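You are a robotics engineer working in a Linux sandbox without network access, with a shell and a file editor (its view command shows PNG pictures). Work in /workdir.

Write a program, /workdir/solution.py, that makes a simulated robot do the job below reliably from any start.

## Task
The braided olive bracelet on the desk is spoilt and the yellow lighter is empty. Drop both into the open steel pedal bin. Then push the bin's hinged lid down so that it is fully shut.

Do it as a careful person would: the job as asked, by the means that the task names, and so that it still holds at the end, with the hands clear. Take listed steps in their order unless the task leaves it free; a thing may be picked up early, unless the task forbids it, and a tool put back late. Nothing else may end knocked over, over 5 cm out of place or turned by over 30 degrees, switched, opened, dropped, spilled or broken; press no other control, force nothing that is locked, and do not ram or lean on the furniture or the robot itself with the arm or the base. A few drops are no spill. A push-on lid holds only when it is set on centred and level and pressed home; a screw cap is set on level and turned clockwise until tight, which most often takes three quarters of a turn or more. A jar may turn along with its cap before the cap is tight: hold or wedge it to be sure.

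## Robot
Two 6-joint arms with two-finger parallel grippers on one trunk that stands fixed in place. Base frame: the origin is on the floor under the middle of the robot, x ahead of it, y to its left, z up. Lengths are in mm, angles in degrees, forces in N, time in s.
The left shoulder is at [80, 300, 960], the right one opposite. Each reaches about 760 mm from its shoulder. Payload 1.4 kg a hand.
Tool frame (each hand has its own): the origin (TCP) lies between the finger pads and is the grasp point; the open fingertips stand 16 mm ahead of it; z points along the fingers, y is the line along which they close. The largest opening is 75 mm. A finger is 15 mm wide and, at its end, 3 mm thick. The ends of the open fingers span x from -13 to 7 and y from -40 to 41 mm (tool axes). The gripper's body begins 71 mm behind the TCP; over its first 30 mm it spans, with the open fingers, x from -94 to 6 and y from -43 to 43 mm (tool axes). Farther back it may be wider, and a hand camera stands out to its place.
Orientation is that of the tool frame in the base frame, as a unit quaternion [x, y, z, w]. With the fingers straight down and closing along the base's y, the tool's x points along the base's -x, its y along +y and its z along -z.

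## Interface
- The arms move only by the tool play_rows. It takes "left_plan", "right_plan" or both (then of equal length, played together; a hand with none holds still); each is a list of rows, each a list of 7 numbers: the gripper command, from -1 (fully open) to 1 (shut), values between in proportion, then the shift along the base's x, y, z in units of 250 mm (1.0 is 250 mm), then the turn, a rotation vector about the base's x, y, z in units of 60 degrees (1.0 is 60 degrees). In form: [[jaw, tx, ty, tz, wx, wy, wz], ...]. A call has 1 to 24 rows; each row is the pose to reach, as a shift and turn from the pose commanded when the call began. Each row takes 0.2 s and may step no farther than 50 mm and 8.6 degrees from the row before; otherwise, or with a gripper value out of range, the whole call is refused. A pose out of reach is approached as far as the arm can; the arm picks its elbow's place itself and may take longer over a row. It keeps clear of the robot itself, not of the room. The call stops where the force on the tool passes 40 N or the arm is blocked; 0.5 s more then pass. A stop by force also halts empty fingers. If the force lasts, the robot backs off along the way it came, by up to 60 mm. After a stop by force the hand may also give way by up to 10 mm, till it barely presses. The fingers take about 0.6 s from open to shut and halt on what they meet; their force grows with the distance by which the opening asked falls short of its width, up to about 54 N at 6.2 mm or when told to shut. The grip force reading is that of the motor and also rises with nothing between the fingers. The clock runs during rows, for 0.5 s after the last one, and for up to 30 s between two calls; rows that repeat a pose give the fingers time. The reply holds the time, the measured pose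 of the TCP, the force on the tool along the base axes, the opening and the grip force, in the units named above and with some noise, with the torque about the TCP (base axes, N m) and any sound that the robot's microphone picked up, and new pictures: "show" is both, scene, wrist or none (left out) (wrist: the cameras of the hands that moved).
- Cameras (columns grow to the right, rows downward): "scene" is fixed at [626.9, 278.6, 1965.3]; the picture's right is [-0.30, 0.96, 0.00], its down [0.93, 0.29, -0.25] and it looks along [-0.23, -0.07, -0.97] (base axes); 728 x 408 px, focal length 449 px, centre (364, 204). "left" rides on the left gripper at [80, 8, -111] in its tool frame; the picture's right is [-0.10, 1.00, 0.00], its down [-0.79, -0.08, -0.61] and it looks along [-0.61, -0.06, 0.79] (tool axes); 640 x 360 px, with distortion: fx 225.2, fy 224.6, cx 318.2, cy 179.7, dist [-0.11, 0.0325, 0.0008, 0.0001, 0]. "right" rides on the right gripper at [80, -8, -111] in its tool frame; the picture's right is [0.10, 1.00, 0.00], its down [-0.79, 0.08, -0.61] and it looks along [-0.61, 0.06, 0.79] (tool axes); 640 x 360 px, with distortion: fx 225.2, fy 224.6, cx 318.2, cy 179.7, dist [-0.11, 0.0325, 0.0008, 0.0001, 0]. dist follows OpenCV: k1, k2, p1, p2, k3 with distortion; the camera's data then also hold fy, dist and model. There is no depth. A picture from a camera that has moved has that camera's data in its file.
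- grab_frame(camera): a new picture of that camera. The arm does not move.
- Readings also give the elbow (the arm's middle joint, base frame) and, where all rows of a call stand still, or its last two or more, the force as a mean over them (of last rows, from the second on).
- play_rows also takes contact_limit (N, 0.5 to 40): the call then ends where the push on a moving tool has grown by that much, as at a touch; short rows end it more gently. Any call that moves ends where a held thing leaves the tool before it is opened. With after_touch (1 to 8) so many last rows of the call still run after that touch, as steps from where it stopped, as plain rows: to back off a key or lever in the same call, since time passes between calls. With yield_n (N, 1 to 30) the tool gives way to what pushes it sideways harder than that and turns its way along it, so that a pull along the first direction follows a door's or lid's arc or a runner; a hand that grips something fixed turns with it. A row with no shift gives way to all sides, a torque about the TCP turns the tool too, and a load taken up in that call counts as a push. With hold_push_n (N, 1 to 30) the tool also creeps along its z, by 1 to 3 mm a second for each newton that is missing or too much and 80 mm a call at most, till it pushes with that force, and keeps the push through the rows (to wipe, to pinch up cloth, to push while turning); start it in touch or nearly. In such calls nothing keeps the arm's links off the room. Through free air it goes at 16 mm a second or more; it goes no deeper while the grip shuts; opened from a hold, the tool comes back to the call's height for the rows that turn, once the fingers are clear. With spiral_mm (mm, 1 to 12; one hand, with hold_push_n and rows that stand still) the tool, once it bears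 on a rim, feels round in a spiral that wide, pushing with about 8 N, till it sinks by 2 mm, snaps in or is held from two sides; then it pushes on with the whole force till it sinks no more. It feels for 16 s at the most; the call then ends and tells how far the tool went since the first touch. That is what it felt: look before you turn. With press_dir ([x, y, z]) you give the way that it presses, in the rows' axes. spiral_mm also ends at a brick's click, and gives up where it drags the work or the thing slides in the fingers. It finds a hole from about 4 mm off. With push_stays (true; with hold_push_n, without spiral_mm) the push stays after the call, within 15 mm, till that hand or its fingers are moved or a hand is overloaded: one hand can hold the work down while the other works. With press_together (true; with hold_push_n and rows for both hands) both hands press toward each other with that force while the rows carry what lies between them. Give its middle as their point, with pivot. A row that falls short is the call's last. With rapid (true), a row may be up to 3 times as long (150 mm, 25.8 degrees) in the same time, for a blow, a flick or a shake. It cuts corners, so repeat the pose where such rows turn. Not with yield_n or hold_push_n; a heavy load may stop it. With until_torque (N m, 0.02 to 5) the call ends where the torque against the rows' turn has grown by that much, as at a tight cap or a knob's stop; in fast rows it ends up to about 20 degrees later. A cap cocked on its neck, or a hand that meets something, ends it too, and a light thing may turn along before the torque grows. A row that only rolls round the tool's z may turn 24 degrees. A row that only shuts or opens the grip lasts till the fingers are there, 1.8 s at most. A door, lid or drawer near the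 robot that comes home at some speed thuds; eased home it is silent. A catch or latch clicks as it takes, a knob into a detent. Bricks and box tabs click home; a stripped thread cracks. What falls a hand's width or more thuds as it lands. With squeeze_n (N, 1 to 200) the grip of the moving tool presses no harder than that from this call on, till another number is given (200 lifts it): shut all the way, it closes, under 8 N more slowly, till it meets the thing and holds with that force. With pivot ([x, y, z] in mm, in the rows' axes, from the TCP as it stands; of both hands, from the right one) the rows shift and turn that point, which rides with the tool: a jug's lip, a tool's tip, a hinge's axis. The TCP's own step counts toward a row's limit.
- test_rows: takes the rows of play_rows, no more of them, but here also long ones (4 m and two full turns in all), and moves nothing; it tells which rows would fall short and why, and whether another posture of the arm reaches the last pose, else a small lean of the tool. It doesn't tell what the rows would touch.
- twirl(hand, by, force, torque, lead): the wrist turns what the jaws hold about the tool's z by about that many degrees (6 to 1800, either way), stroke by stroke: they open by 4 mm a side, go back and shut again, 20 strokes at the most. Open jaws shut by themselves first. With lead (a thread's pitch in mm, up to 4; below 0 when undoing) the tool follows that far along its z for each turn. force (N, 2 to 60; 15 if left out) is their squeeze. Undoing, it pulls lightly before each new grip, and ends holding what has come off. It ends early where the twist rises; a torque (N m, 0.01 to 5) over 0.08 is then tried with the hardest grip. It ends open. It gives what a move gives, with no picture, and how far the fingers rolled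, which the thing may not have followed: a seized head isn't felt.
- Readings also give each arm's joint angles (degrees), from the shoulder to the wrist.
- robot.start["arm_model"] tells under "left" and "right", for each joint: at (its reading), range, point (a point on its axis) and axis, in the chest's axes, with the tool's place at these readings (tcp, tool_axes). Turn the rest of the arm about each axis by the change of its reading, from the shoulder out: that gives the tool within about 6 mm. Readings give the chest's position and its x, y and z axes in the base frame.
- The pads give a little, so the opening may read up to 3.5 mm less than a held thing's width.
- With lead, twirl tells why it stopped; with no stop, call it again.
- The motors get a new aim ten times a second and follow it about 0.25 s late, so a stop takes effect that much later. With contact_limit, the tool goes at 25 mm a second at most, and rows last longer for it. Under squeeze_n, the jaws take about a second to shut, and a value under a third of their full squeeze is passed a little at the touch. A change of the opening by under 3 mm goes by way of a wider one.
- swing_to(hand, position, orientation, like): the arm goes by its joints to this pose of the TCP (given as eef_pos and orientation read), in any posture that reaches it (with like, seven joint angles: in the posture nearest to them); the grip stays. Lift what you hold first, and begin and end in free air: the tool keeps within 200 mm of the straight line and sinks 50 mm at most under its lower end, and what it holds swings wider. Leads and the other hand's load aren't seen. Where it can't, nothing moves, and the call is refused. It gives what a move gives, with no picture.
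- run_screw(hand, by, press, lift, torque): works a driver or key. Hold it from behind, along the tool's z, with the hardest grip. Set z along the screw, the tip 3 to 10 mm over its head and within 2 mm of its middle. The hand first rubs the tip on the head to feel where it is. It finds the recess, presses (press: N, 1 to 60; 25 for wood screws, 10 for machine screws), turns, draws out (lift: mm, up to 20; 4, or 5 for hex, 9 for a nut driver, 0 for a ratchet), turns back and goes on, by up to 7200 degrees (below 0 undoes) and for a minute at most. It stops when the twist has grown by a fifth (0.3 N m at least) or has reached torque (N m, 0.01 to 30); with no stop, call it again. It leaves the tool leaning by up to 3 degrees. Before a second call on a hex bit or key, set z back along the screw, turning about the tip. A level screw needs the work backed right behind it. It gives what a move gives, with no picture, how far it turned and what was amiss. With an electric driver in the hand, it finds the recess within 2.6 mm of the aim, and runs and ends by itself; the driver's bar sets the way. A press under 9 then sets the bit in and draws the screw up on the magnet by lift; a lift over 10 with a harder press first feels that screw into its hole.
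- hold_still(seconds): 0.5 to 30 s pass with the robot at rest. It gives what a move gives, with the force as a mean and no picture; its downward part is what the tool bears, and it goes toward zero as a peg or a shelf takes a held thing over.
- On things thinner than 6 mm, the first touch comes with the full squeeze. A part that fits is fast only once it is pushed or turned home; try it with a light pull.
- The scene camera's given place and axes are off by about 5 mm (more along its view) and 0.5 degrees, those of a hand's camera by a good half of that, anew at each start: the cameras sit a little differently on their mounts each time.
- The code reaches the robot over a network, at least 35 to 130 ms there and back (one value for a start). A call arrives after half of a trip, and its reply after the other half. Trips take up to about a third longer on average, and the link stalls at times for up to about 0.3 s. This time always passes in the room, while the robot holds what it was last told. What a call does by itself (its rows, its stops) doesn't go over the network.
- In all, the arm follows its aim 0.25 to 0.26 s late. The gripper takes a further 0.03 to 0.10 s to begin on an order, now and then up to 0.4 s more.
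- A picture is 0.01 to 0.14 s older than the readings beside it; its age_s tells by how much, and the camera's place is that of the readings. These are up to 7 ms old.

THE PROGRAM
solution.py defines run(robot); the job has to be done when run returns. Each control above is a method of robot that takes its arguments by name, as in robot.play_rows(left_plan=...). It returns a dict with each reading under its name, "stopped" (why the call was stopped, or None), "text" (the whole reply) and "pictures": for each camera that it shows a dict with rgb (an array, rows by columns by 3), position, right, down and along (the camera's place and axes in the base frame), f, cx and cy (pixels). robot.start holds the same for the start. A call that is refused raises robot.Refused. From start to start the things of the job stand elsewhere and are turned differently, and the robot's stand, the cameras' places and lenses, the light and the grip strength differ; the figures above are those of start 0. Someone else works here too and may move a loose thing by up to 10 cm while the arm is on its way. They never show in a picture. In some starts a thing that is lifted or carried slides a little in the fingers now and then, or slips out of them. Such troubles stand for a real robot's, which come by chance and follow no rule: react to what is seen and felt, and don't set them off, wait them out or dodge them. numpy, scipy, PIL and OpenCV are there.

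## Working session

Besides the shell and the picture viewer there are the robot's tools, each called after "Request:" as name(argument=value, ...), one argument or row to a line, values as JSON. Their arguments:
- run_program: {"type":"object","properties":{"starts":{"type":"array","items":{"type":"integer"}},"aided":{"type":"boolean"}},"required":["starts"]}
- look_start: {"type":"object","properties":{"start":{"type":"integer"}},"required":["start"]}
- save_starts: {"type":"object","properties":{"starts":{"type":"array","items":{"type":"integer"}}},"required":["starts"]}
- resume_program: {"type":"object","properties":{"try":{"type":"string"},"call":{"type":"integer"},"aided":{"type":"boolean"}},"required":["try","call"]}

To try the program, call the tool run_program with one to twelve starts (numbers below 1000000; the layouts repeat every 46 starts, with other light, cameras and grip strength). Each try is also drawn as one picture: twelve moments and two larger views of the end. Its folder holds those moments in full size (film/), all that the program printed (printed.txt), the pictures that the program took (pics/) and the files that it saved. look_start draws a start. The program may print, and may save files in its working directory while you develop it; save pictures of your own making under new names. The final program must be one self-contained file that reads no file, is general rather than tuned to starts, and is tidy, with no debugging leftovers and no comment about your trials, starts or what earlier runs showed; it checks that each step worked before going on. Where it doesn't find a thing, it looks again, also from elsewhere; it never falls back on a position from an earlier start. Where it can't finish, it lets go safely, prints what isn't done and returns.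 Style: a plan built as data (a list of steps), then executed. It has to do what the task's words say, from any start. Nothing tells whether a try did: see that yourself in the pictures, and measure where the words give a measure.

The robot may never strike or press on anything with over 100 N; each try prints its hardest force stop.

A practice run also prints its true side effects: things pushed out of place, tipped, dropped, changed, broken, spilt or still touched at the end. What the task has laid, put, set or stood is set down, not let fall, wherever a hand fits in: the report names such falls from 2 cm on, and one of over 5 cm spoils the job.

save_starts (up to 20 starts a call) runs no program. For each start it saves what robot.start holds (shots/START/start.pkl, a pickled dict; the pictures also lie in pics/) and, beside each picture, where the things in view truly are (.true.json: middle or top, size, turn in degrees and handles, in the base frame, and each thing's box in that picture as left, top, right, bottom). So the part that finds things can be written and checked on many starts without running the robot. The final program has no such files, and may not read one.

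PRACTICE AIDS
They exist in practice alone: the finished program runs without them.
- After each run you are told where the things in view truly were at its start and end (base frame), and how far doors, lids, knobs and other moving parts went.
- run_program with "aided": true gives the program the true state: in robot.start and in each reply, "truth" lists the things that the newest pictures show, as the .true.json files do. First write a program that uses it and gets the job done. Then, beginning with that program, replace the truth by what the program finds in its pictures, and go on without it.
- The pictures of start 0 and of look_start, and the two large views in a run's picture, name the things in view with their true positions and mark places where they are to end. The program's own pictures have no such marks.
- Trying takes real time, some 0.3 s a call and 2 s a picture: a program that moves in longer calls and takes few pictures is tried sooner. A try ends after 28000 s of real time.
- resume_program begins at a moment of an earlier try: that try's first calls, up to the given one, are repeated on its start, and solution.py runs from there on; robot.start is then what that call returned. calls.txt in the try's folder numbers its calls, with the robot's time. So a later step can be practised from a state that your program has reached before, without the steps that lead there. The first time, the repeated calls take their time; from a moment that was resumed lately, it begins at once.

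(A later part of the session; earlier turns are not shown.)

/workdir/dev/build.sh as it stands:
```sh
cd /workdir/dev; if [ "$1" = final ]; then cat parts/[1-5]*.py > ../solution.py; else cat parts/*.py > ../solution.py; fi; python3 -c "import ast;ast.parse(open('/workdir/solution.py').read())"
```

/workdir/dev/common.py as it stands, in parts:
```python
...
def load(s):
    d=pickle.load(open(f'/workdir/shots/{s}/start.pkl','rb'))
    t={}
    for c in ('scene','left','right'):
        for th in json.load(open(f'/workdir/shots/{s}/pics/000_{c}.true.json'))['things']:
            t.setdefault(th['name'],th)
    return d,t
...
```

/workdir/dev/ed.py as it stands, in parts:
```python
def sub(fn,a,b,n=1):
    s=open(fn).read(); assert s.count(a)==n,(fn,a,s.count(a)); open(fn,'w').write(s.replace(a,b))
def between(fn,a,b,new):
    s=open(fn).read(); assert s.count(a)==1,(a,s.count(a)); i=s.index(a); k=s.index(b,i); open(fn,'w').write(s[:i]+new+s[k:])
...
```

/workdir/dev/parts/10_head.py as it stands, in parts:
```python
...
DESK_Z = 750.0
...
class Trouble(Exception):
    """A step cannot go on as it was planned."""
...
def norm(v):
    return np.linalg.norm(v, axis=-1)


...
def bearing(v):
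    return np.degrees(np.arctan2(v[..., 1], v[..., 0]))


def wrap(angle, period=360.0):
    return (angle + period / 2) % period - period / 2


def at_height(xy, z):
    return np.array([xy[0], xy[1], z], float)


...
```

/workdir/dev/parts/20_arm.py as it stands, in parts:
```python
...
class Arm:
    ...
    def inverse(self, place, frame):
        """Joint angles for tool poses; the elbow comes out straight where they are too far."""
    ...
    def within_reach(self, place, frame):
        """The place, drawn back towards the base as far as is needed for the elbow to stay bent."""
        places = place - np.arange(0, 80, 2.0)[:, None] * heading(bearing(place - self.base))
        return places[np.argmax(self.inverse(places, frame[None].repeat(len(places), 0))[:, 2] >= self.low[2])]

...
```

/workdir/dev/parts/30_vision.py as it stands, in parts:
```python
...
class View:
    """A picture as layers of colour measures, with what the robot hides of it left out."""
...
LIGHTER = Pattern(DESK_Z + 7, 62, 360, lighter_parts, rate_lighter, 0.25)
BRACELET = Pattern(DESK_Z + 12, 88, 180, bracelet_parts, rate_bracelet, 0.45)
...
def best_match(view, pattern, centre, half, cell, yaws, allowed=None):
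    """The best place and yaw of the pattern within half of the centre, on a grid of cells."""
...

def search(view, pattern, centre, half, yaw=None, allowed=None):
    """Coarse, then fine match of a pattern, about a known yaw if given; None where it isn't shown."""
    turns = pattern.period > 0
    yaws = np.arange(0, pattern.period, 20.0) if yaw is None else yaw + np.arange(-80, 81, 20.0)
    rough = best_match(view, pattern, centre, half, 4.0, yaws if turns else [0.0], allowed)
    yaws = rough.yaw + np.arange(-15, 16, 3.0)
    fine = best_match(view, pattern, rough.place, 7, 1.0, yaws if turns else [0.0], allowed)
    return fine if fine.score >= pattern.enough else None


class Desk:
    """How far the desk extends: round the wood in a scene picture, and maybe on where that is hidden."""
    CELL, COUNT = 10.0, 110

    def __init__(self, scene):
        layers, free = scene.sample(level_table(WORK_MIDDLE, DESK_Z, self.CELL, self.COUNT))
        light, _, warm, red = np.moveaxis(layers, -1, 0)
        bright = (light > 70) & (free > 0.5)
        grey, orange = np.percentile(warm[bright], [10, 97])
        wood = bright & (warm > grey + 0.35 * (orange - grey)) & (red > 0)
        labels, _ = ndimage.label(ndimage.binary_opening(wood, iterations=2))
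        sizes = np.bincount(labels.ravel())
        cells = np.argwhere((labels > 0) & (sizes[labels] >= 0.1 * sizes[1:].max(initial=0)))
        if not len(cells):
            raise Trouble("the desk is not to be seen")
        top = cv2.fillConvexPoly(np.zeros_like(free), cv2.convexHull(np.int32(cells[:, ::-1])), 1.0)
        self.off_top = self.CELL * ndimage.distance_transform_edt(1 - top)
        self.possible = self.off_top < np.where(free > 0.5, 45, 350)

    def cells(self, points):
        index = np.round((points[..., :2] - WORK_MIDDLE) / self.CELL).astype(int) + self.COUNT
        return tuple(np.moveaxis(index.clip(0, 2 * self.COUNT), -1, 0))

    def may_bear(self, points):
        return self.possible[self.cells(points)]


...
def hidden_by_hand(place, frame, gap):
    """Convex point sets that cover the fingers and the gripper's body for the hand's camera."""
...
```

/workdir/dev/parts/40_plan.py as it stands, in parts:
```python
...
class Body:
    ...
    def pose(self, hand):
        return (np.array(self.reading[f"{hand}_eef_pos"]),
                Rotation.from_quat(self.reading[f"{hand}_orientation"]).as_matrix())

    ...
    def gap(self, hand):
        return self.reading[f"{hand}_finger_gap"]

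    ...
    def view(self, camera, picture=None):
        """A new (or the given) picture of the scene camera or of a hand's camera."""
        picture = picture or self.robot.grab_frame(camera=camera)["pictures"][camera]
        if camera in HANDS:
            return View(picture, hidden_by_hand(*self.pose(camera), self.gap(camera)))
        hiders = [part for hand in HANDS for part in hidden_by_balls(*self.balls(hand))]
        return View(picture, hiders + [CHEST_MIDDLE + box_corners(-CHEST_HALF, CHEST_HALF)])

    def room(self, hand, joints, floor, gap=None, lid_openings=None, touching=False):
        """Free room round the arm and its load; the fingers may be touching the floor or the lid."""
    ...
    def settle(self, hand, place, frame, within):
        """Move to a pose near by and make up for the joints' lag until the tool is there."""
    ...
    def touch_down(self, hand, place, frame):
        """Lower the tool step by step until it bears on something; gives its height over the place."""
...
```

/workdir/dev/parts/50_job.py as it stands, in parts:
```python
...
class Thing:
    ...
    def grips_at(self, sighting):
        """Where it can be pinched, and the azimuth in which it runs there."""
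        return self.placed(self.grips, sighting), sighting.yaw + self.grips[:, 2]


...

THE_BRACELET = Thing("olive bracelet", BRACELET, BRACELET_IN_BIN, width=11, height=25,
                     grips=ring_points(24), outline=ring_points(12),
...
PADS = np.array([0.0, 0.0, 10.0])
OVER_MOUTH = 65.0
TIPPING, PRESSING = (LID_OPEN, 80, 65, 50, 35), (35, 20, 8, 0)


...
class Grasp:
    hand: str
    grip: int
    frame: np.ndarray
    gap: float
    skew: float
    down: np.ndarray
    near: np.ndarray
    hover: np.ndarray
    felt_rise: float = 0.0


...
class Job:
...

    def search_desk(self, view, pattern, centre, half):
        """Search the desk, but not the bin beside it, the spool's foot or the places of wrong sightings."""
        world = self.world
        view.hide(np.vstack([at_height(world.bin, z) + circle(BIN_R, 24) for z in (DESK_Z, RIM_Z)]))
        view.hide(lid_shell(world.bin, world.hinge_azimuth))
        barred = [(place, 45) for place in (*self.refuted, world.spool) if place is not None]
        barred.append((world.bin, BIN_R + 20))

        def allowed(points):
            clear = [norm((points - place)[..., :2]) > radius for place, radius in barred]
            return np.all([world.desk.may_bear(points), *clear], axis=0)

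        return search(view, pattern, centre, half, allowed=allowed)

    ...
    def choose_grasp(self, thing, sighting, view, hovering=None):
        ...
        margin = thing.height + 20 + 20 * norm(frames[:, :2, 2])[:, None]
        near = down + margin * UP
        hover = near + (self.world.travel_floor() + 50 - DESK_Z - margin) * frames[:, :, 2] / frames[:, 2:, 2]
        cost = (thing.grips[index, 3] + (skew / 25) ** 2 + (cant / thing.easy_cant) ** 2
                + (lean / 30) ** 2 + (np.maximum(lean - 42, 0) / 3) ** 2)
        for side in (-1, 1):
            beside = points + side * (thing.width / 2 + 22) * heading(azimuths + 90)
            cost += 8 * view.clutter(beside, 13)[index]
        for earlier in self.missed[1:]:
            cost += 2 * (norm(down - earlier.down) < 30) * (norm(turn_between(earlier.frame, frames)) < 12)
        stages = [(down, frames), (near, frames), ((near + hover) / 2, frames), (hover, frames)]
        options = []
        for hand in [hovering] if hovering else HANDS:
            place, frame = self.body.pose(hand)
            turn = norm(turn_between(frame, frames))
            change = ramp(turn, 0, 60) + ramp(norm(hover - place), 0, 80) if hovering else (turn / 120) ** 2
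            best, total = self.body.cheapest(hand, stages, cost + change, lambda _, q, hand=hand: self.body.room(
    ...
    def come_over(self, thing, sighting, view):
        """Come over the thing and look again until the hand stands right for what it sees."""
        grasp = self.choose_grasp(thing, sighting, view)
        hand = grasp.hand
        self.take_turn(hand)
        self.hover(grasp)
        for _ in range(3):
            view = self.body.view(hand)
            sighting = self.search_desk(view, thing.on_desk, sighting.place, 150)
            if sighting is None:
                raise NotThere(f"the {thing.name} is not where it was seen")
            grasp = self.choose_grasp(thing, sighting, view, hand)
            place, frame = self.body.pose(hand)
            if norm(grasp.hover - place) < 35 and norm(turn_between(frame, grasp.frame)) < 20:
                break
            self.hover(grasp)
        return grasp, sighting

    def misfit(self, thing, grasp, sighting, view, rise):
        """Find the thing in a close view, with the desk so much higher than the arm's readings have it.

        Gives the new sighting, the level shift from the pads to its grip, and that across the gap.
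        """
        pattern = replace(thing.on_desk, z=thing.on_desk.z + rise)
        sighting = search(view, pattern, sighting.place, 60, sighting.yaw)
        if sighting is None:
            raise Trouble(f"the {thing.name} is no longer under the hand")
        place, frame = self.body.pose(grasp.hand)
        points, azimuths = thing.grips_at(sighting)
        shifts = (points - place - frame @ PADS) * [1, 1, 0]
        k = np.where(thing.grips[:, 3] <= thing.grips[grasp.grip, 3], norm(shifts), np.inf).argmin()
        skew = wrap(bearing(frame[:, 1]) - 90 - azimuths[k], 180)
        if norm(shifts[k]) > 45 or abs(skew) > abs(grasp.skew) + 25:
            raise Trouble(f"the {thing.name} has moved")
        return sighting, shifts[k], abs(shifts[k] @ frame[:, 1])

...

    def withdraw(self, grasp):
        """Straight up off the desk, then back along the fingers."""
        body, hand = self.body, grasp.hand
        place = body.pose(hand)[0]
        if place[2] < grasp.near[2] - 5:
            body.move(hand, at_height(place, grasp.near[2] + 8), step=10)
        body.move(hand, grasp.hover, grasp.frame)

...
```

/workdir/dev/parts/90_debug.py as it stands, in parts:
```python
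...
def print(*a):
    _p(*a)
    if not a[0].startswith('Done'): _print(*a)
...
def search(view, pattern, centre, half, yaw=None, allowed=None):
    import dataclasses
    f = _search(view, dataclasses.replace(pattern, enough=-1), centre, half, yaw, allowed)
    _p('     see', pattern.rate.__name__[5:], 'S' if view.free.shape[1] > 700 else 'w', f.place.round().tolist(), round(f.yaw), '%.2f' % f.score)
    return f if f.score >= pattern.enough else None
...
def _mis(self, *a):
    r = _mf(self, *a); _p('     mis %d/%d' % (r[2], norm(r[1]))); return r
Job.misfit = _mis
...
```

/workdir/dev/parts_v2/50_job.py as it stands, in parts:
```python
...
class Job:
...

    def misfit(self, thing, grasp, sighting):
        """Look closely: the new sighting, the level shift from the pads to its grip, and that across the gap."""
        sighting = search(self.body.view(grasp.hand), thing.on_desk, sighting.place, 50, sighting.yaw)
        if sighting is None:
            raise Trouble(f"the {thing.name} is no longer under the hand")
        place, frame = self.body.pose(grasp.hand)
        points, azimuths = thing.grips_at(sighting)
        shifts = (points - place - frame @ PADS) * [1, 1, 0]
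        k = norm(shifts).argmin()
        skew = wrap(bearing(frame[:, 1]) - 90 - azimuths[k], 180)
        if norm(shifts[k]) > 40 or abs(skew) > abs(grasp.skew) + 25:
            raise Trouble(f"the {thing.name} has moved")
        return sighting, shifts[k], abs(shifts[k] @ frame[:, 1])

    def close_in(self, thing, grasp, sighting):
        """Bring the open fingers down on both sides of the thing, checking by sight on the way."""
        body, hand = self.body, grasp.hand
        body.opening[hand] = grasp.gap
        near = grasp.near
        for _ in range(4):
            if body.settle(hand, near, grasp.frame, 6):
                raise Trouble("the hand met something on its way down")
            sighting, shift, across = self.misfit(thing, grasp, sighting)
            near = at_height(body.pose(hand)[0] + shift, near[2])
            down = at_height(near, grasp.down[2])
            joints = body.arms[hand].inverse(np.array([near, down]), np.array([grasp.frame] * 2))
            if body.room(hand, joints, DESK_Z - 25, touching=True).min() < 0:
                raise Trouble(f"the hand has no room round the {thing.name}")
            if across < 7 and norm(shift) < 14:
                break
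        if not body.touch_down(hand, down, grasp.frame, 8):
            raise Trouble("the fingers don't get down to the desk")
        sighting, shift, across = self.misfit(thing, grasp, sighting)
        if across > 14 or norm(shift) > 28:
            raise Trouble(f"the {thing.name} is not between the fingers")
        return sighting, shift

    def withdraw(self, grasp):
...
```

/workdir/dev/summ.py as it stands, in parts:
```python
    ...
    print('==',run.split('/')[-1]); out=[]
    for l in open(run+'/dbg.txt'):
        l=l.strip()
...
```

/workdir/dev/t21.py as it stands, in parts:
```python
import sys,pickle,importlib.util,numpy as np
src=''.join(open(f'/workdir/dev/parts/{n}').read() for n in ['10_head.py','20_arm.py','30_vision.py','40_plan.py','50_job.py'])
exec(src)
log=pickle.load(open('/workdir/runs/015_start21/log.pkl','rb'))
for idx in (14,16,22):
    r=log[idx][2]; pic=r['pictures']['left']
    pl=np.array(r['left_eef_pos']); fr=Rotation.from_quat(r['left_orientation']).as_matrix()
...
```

```bash
cd /workdir/dev; sed -i "s/r=log\[idx\]\[2\]; pic=r\['pictures'\]\['left'\]/pic=log[idx][2]['pictures']['left']; r=[x[2] for x in log[:idx] if 'left_eef_pos' in x[2]][-1]/" t21.py; python3 t21.py
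```

```text
14 -20 [467. 300. 742.] -14.0 1.18
14 -10 [460. 300. 752.] -14.0 0.96
14 0 [453. 301. 762.] -9.0 0.63
14 10 [440. 314. 772.] 77.0 0.27
14 20 [465. 300. 782.] 0.0 0.0
  in [140.904, 0.007, 0.152, 1.0] out [145.749, 0.02, 0.218, 0.695] [[101.12, 0.03, 0.7], [100.51, 0.04, 0.42], [92.56, 0.07, 1.0], [82.25, 0.07, 1.0]]
16 -20 [478. 297. 742.] -11.0 1.2
16 -10 [469. 297. 752.] -6.0 0.97
16 0 [459. 298. 762.] -6.0 0.37
16 10 [465. 300. 772.] 0.0 0.0
16 20 [465. 300. 782.] 0.0 0.0
  in [137.963, 0.018, 0.186, 0.83] out [169.029, 0.018, 0.201, 0.865] [[99.89, 0.03, 1.0], [108.58, 0.03, 1.0], [101.49, 0.06, 0.68], [107.83, 0.06, 0.75]]
22 -20 [481. 299. 742.] -5.0 1.23
22 -10 [478. 298. 752.] -15.0 1.24
22 0 [473. 299. 762.] -3.0 1.05
22 10 [467. 300. 772.] 0.0 0.71
22 20 [466. 299. 782.] 3.0 0.25
  in [165.289, -0.006, 0.117, 0.772] out [150.843, 0.013, 0.202, 0.828] [[78.99, 0.06, 1.0], [71.13, 0.07, 1.0], [79.63, 0.08, 0.27], [80.68, 0.08, 0.99]]
```

```bash
cd /workdir/dev; cat > t22.py <<'E'
import sys,pickle,re,glob,numpy as np
src=''.join(open(f'/workdir/dev/parts/{n}').read() for n in ['10_head.py','20_arm.py','30_vision.py','40_plan.py','50_job.py'])
exec(src)
for d in sorted(glob.glob('/workdir/runs/01[45]*')):
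    log=pickle.load(open(d+'/log.pkl','rb')); L=open(d+'/dbg.txt').read().split('\n')
    for j,l in enumerate(L):
        m=re.match(r"  #(\d+) grab_frame \{'camera': '(left|right)'\} view<close_in",l)
        if not m: continue
        idx,h=int(m[1]),m[2]
        s=re.match(r"\s+see (\w+) w \[([-\d.]+), ([-\d.]+), [-\d.]+\] (-?\d+)",L[j+1])
        felt=[x for x in L[j+1:j+14] if 'touch T' in x]
        pat=BRACELET if s[1]=='bracelet' else LIGHTER
        pic=log[idx][2]['pictures'][h]; r=[x[2] for x in log[:idx] if 'left_eef_pos' in x[2]][-1]
        v=View(pic,hidden_by_hand(np.array(r[h+'_eef_pos']),Rotation.from_quat(r[h+'_orientation']).as_matrix(),r[h+'_finger_gap']))
        sc=[search(v,replace(pat,z=pat.z+dz,enough=-1),np.array([float(s[2]),float(s[3])]),40,float(s[4])).score for dz in (-32,-24,-16,-8,0,8,16,24)]
        print(d[-11:],s[1][:2],np.round(sc,2),'best',(-32,-24,-16,-8,0,8,16,24)[np.argmax(sc)],felt[0].split('T')[1][:24] if felt else '')
E
python3 t22.py | sort -k2,2
```

```text
/014_start3 br [0.2  0.81 1.11 1.24 1.24 1.15 1.02 0.8 ] best 0  [2.0, -0.0, -1.0] Fz 9.
/014_start7 br [0.71 0.91 0.97 0.98 0.94 0.84 0.74 0.57] best -8  [1.0, -0.0, -0.0] Fz 6.
/015_start4 br [1.04 1.2  1.26 1.22 0.99 0.56 0.01 0.3 ] best -16  [2.0, -0.0, -2.0] Fz 6.
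/015_start6 br [0.84 0.86 0.93 0.96 0.97 0.93 0.82 0.56] best 0  [4.0, 1.0, 5.0] Fz 5.5
/015_start9 br [1.03 1.05 1.05 0.99 0.85 0.6  0.3  0.08] best -24  [-0.0, -0.0, -0.0] Fz 5
014_start15 br [0.66 0.96 1.23 1.28 1.18 0.92 0.05 0.09] best -8  [-2.0, 1.0, 2.0] Fz 8.1
014_start18 br [0.77 0.95 0.99 1.   0.97 0.89 0.69 0.27] best -8  [0.0, -0.0, -1.0] Fz 5.
014_start37 br [0.16 0.57 0.98 1.27 1.3  1.15 0.79 0.  ] best 0  [-0.0, 0.0, 1.0] Fz 12.
014_start38 br [1.01 1.   0.95 0.86 0.74 0.62 0.47 0.22] best -32  [-1.0, 0.0, -5.0] Fz 9.
014_start40 br [0.71 1.01 1.18 1.22 1.15 0.96 0.68 0.2 ] best -8  [0.0, -0.0, 0.0] Fz 5.1
014_start44 br [0.8  0.82 0.87 0.99 1.   0.88 0.58 0.  ] best 0  [1.0, 1.0, 6.0] Fz 17.1
014_start47 br [1.09 1.32 1.37 1.29 1.09 0.6  0.01 0.03] best -16  [0.0, 0.0, -2.0] Fz 7.2
014_start49 br [0.64 0.91 1.09 1.18 1.15 1.02 0.74 0.56] best -8  [0.0, -0.0, 2.0] Fz 7.0
014_start59 br [0.89 1.   1.06 1.08 1.04 0.89 0.59 0.51] best -8  [-1.0, -0.0, -1.0] Fz 5
014_start81 br [0.84 0.94 1.17 1.28 1.16 0.85 0.   0.  ] best -8  [1.0, -0.0, 2.0] Fz 6.2
015_start10 br [1.   1.14 1.19 1.18 1.06 0.69 0.04 0.03] best -16  [-1.0, -0.0, 3.0] Fz 9.
015_start11 br [0.98 1.01 1.02 0.98 0.87 0.66 0.28 0.23] best -16  [0.0, -0.0, 2.0] Fz 5.3
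015_start12 br [0.68 0.75 0.92 1.04 1.09 1.07 0.99 0.77] best 0  [1.0, -1.0, -0.0] Fz 6.
015_start14 br [0.73 0.8  0.95 1.27 1.33 1.27 0.95 0.54] best 0  [-1.0, -1.0, 6.0] Fz 8.
015_start14 br [0.82 0.91 1.09 1.28 1.34 1.26 0.94 0.47] best 0  [-1.0, -1.0, 6.0] Fz 8.
015_start16 br [0.77 0.91 0.99 1.   0.98 0.89 0.7  0.3 ] best -8  [-1.0, -1.0, 0.0] Fz 5.
015_start17 br [0.51 0.67 0.97 1.12 1.18 1.11 0.88 0.67] best 0  [-1.0, -0.0, 2.0] Fz 6.
015_start20 br [0.83 0.99 1.05 1.05 1.02 0.94 0.76 0.54] best -16  [0.0, -1.0, -2.0] Fz 8.
015_start21 br [0.5  0.48 0.41 0.5  0.56 0.48 0.56 0.54] best 16 
015_start21 br [1.13 1.21 1.25 1.22 1.05 0.78 0.45 0.14] best -16  [0.0, -0.0, 2.0] Fz 8.1
015_start24 br [0.47 0.94 1.17 1.26 1.27 1.2  0.94 0.71] best 0  [0.0, 1.0, -1.0] Fz 5.4
/014_start3 li [0.73 0.73 0.67 0.88 1.06 1.4  1.52 0.96] best 16  [-0.0, -1.0, 12.0] Fz 7
/014_start3 li [0.75 0.78 0.86 1.03 1.28 1.62 1.46 0.86] best 8 
/014_start7 li [0.8  0.86 1.14 1.51 1.67 1.51 1.05 0.61] best 0  [-0.0, -1.0, 6.0] Fz 6.
/015_start4 li [0.98 1.24 1.51 1.69 1.73 1.49 1.05 0.76] best 0  [1.0, 0.0, 1.0] Fz 9.0
/015_start4 li [1.   1.28 1.56 1.73 1.78 1.52 1.08 0.78] best 0  [1.0, 0.0, 1.0] Fz 9.0
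/015_start6 li [0.66 0.81 0.91 1.06 1.31 1.35 1.06 0.64] best 8  [0.0, 1.0, 10.0] Fz 6.8
/015_start9 li [1.75 1.89 1.94 1.83 1.63 1.33 1.12 0.92] best -16  [-0.0, -0.0, -1.0] Fz 8
/015_start9 li [1.76 1.85 1.88 1.81 1.59 1.33 1.11 0.98] best -16 
014_start15 li [0.42 0.75 0.88 1.06 1.29 1.2  0.7  0.44] best 0  [2.0, -2.0, 4.0] Fz 6.4
014_start18 li [0.52 0.99 0.85 0.95 1.3  1.53 1.26 0.95] best 8  [2.0, 0.0, 10.0] Fz 7.5
014_start37 li [1.31 1.54 1.73 1.79 1.65 1.46 1.26 1.06] best -8 
014_start37 li [1.62 1.75 1.78 1.71 1.54 1.35 1.19 1.  ] best -16  [1.0, 0.0, 1.0] Fz 7.1
014_start38 li [1.88 1.9  1.81 1.63 1.42 1.31 1.19 1.01] best -24  [-1.0, 2.0, 1.0] Fz 5.6
014_start40 li [0.49 1.02 1.1  1.28 1.38 1.17 0.92 0.73] best 0  [2.0, -2.0, 3.0] Fz 8.4
014_start40 li [0.75 0.92 1.1  1.27 1.29 1.08 0.89 0.76] best 0 
014_start44 li [1.4  1.64 1.94 2.13 2.06 1.72 1.26 0.98] best -8  [-1.0, 1.0, 1.0] Fz 8.1
014_start47 li [0.81 1.08 1.23 1.25 1.1  0.94 0.84 0.69] best -8  [1.0, -0.0, -1.0] Fz 7.
014_start49 li [0.8  0.74 0.84 1.02 1.25 1.53 1.31 0.75] best 8  [2.0, -1.0, 12.0] Fz 7.
014_start49 li [0.81 0.79 1.09 1.22 1.57 1.69 1.19 0.74] best 8  [2.0, -1.0, 12.0] Fz 7.
014_start59 li [0.92 0.85 1.11 1.29 1.27 1.07 0.87 0.72] best -8  [-1.0, 0.0, 2.0] Fz 6.5
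014_start81 li [0.89 0.95 1.22 1.47 1.53 1.2  0.86 0.66] best 0  [0.0, -0.0, 2.0] Fz 7.0
015_start10 li [1.46 1.68 1.81 1.81 1.53 1.19 0.91 0.71] best -16  [-1.0, -1.0, 3.0] Fz 5.
015_start11 li [1.12 1.28 1.39 1.39 1.18 0.82 0.58 0.45] best -8  [1.0, 0.0, -1.0] Fz 5.9
015_start12 li [1.08 1.34 1.58 1.74 1.75 1.57 1.3  1.11] best 0  [0.0, -0.0, 3.0] Fz 9.0
015_start14 li [1.25 1.46 1.64 1.71 1.65 1.42 1.15 0.89] best -8  [-1.0, -0.0, 3.0] Fz 5.
015_start14 li [1.31 1.52 1.7  1.73 1.63 1.39 1.13 0.93] best -8  [-1.0, -0.0, 3.0] Fz 5.
015_start16 li [1.   1.21 1.5  1.72 1.71 1.45 1.17 0.96] best -8  [-1.0, 1.0, 2.0] Fz 7.8
015_start17 li [0.96 0.83 0.84 0.93 1.16 1.57 1.59 1.05] best 16 
015_start17 li [1.03 0.88 0.87 0.91 1.16 1.56 1.57 1.04] best 16  [2.0, -1.0, 15.0] Fz 6.
015_start17 li [1.14 1.01 0.88 0.92 1.02 1.4  1.6  1.35] best 16  [-1.0, 1.0, 13.0] Fz 8.
015_start20 li [1.44 1.71 1.9  1.96 1.85 1.37 0.96 0.82] best -8  [1.0, -1.0, 1.0] Fz 6.3
015_start21 li [1.12 1.29 1.35 1.38 1.19 0.94 0.73 0.56] best -8  [-1.0, 0.0, 1.0] Fz 6.2
015_start21 li [1.18 1.32 1.39 1.38 1.17 0.92 0.74 0.57] best -16  [-1.0, 0.0, 1.0] Fz 6.2
015_start24 li [1.32 1.57 1.77 1.86 1.73 1.47 1.2  1.03] best -8  [2.0, -1.0, -1.0] Fz 5.
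```

```bash
cd /workdir/dev; rm -rf parts_v3; cp -r parts parts_v3; cat ed.py; cat > e30.py <<'E'
from ed import *
between(V,'def search(view, pattern','class Desk:','''def search(view, pattern, centre, half, yaw=None, allowed=None, rises=(0,)):
    """Coarse, then fine match of a pattern, about a known yaw if given; None where it isn't shown.

    Of several rises over the pattern's own height, the one is taken at which its size fits best.
    """
    coarse_yaws = np.arange(0, pattern.period, 20.0) if yaw is None else yaw + np.arange(-80, 81, 20.0)
    coarse_yaws, nudges = (coarse_yaws, np.arange(-15, 16, 3.0)) if pattern.period else ([0.0], np.zeros(1))
    matches = []
    for rise in rises:
        risen = replace(pattern, z=pattern.z + rise)
        coarse = best_match(view, risen, centre, half, 4.0, coarse_yaws, allowed)
        matches.append(best_match(view, risen, coarse.place, 7, 1.0, coarse.yaw + nudges, allowed))
    best = max(matches, key=lambda match: match.score)
    return best if best.score >= pattern.enough else None


''')
sub(J,'''OVER_MOUTH = 65.0
''','''OVER_MOUTH = 65.0
RISES = (-16, -8, 0, 8, 16)  # how much nearer to the desk a hand's camera may be than it is read
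''')
sub(J,'''    hover: np.ndarray
    felt_rise: float = 0.0
''','''    hover: np.ndarray
''')
sub(J,'def search_desk(self, view, pattern, centre, half):','def search_desk(self, view, pattern, centre, half, rises=(0,)):')
sub(J,'return search(view, pattern, centre, half, allowed=allowed)','return search(view, pattern, centre, half, allowed=allowed, rises=rises)')
sub(J,'sighting = self.search_desk(view, thing.on_desk, sighting.place, 150)','sighting = self.search_desk(view, thing.on_desk, sighting.place, 150, RISES)')
sub(J,'for earlier in self.missed[1:]:','for earlier in self.missed:')
between(J,'    def misfit(','    def withdraw(','''    def misfit(self, thing, grasp, sighting):
        """The level shift from the pads to the thing's grip, and how much of it lies across the gap."""
        place, frame = self.body.pose(grasp.hand)
        points, azimuths = thing.grips_at(sighting)
        shifts = (points - place - frame @ PADS) * [1, 1, 0]
        k = np.where(thing.grips[:, 3] <= thing.grips[grasp.grip, 3], norm(shifts), np.inf).argmin()
        skew = wrap(bearing(frame[:, 1]) - 90 - azimuths[k], 180)
        if norm(shifts[k]) > 45 or abs(skew) > abs(grasp.skew) + 25:
            raise Trouble(f"the {thing.name} is not where the hand was aiming")
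        return shifts[k], abs(shifts[k] @ frame[:, 1])

    def close_in(self, thing, grasp, sighting):
        """Bring the open fingers down on both sides of the thing, checking by sight on the way."""
        body, hand = self.body, grasp.hand
        arm, near = body.arms[hand], grasp.near
        body.opening[hand] = grasp.gap
        for _ in range(4):
            if body.settle(hand, near, grasp.frame, 6):
                raise Trouble("the hand met something on its way down")
            sighting = search(body.view(hand), thing.on_desk, sighting.place, 60, sighting.yaw, rises=RISES)
            if sighting is None:
                raise Trouble(f"the {thing.name} is no longer under the hand")
            shift, across = self.misfit(thing, grasp, sighting)
            down = arm.within_reach(at_height(body.pose(hand)[0] + shift, grasp.down[2]), grasp.frame)
            near = at_height(down, near[2])
            joints = arm.inverse(np.array([near, down]), np.array([grasp.frame] * 2))
            if body.room(hand, joints, DESK_Z - 25, touching=True).min() < 0:
                raise Trouble(f"the hand has no room round the {thing.name}")
            if across < 7 and norm(shift) < 14:
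                break
        body.touch_down(hand, down, grasp.frame)
        shift, across = self.misfit(thing, grasp, sighting)
        if across > 14 or norm(shift) > 24:
            raise Trouble(f"the {thing.name} is not between the fingers")
        return sighting, shift

''')
sub(J,'''        hand = grasp.hand
        try:
            sighting, shift = self.close_in''','''        hand = grasp.hand
        self.missed.append(grasp)
        try:
            sighting, shift = self.close_in''')
sub(D,'''def search(view, pattern, centre, half, yaw=None, allowed=None):''','''def search(view, pattern, centre, half, yaw=None, allowed=None, rises=(0,)):''')
sub(D,'centre, half, yaw, allowed)','centre, half, yaw, allowed, rises)')
sub(D,"(r[2], norm(r[1]))","(r[1], norm(r[0]))")
E
python3 e30.py; bash build.sh; grep -n "felt_rise\|likely_rise" parts/*; cat summ.py
```

```text
def sub(fn,a,b,n=1):
    s=open(fn).read(); assert s.count(a)==n,(fn,a,s.count(a)); open(fn,'w').write(s.replace(a,b))
def between(fn,a,b,new):
    s=open(fn).read(); assert s.count(a)==1,(a,s.count(a)); i=s.index(a); k=s.index(b,i); open(fn,'w').write(s[:i]+new+s[k:])
H,A,V,P,J,D=['/workdir/dev/parts/'+f for f in ('10_head.py','20_arm.py','30_vision.py','40_plan.py','50_job.py','90_debug.py')]
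import sys,glob,re
for run in sorted(glob.glob('/workdir/runs/'+sys.argv[1])):
    print('==',run.split('/')[-1]); out=[]
    for l in open(run+'/dbg.txt'):
        l=l.strip()
        if l.startswith('#'):
            if 'stopped' in l or 'reach' in l: out.append('\n  '+l[:170]+'\n  ')
            elif 'look_from' in l and 'grab' in l: out.append('LOOK')
            elif 'set_fingers<pick_up' in l: out.append('GAP'+re.findall(r'gap (\S+)',l)[0])
            elif 'shake' in l: out.append('shake')
            if 'thud' in l: out.append('THUD')
            last=l
        elif l.startswith('see'):
            m=re.match(r'see (\S+) (\S) \[(.*?), (.*?), .*\] (\S+) (\S+)',l); n=m[1]
            n={'bracelet':'br','lighter':'li','bracelet_in_bin':'brIN','lighter_in_bin':'liIN','spool':'sp'}.get(n,n)
            p=(float(m[3]),float(m[4])); sc=float(m[6])
            if n in ('bin','sp'):
                old=globals().get('o_'+n+run)
                if sc>(0.4 if n=='bin' else 0.25):
                    globals()['o_'+n+run]=p
                    if old and abs(old[0]-p[0])+abs(old[1]-p[1])<8: continue
                elif n=='sp' and sc<0.15: continue
            out.append('%s.%s(%d,%d)%s'%(m[2],n,*p,m[6]))
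        elif l.startswith('grasp'):
            m=re.search(r'grasp (\w).*lean (\S+) cant (\S+) skew (\S+).*room (\S+)',l); out.append('G%s[l%s c%s s%s r%s]'%m.groups())
        elif l.startswith('mis'): out.append('m'+l[4:])
        elif l.startswith('Done'): out.append('\n  ')
        elif l.startswith('touch'):
            m=re.match(r'touch (\w).*, (\S+)\] Fz (\S+)',l); out.append('<dz%d F%d>'%(float(m[2]),float(m[3])))
        else: out.append('<'+l.replace('.0','')+'>')
    print(re.sub(r'\n\s*\n','\n','  '+' '.join(out)))
```

```bash
cd /workdir/dev; python3 - <<'E'
from ed import *
sub('summ.py',"out.append('%s.%s(%d,%d)%s'%(m[2],n,*p,m[6]))","z=float(re.search(r', (\\S+)\\]',l)[1])-{'br':762,'li':757}.get(n,0)\n            out.append('%s.%s(%d,%d%s)%s'%(m[2],n,*p,',%+d'%z if m[2]=='w' and n in('br','li') else '',m[6]))")
E
python3 summ.py '015_start4'
```

```text
== 015_start4
  S.bin(525,-148)1.20 
   S.br(475,344)0.79 LOOK w.sp(617,377)0.62 Gl[l30 c0 s0 r55] w.br(455,346,+0)1.04 Gl[l24 c0 s0 r63] w.br(459,344,+0)0.99 m1/2 <dz-2 F6> w.br(461,343,-2)1.08 m0/1 GAP7.0 <letgo held [533, -138, 934] off 13 lean 40 yz -0.33> THUD S.br(500,474)0.01 
   S.li(556,155)1.21 Gl[l18 c0 s-5 r70] w.li(555,159,+0)1.65 Gl[l18 c0 s-5 r71] w.li(557,152,+0)1.73 m7/7 w.li(556,150,+0)1.78 m3/6 <dz1 F9> w.li(556,150,+1)1.76 m0/1 GAP23.5 <letgo held [532, -140, 904] off 11 lean 50 yz -0.39> THUD S.li(377,4)0.10 
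   S.br(337,321)0.02 S.li(595,28)0.12 
   <push right elbow [85, 84] lean [65, 60]> THUD S.bin(501,-275)0.12 
   <push right elbow [68, 63] lean [35, 30]> <dz7 F5> S.bin(500,-275)0.12 
   <cpu 20>
```

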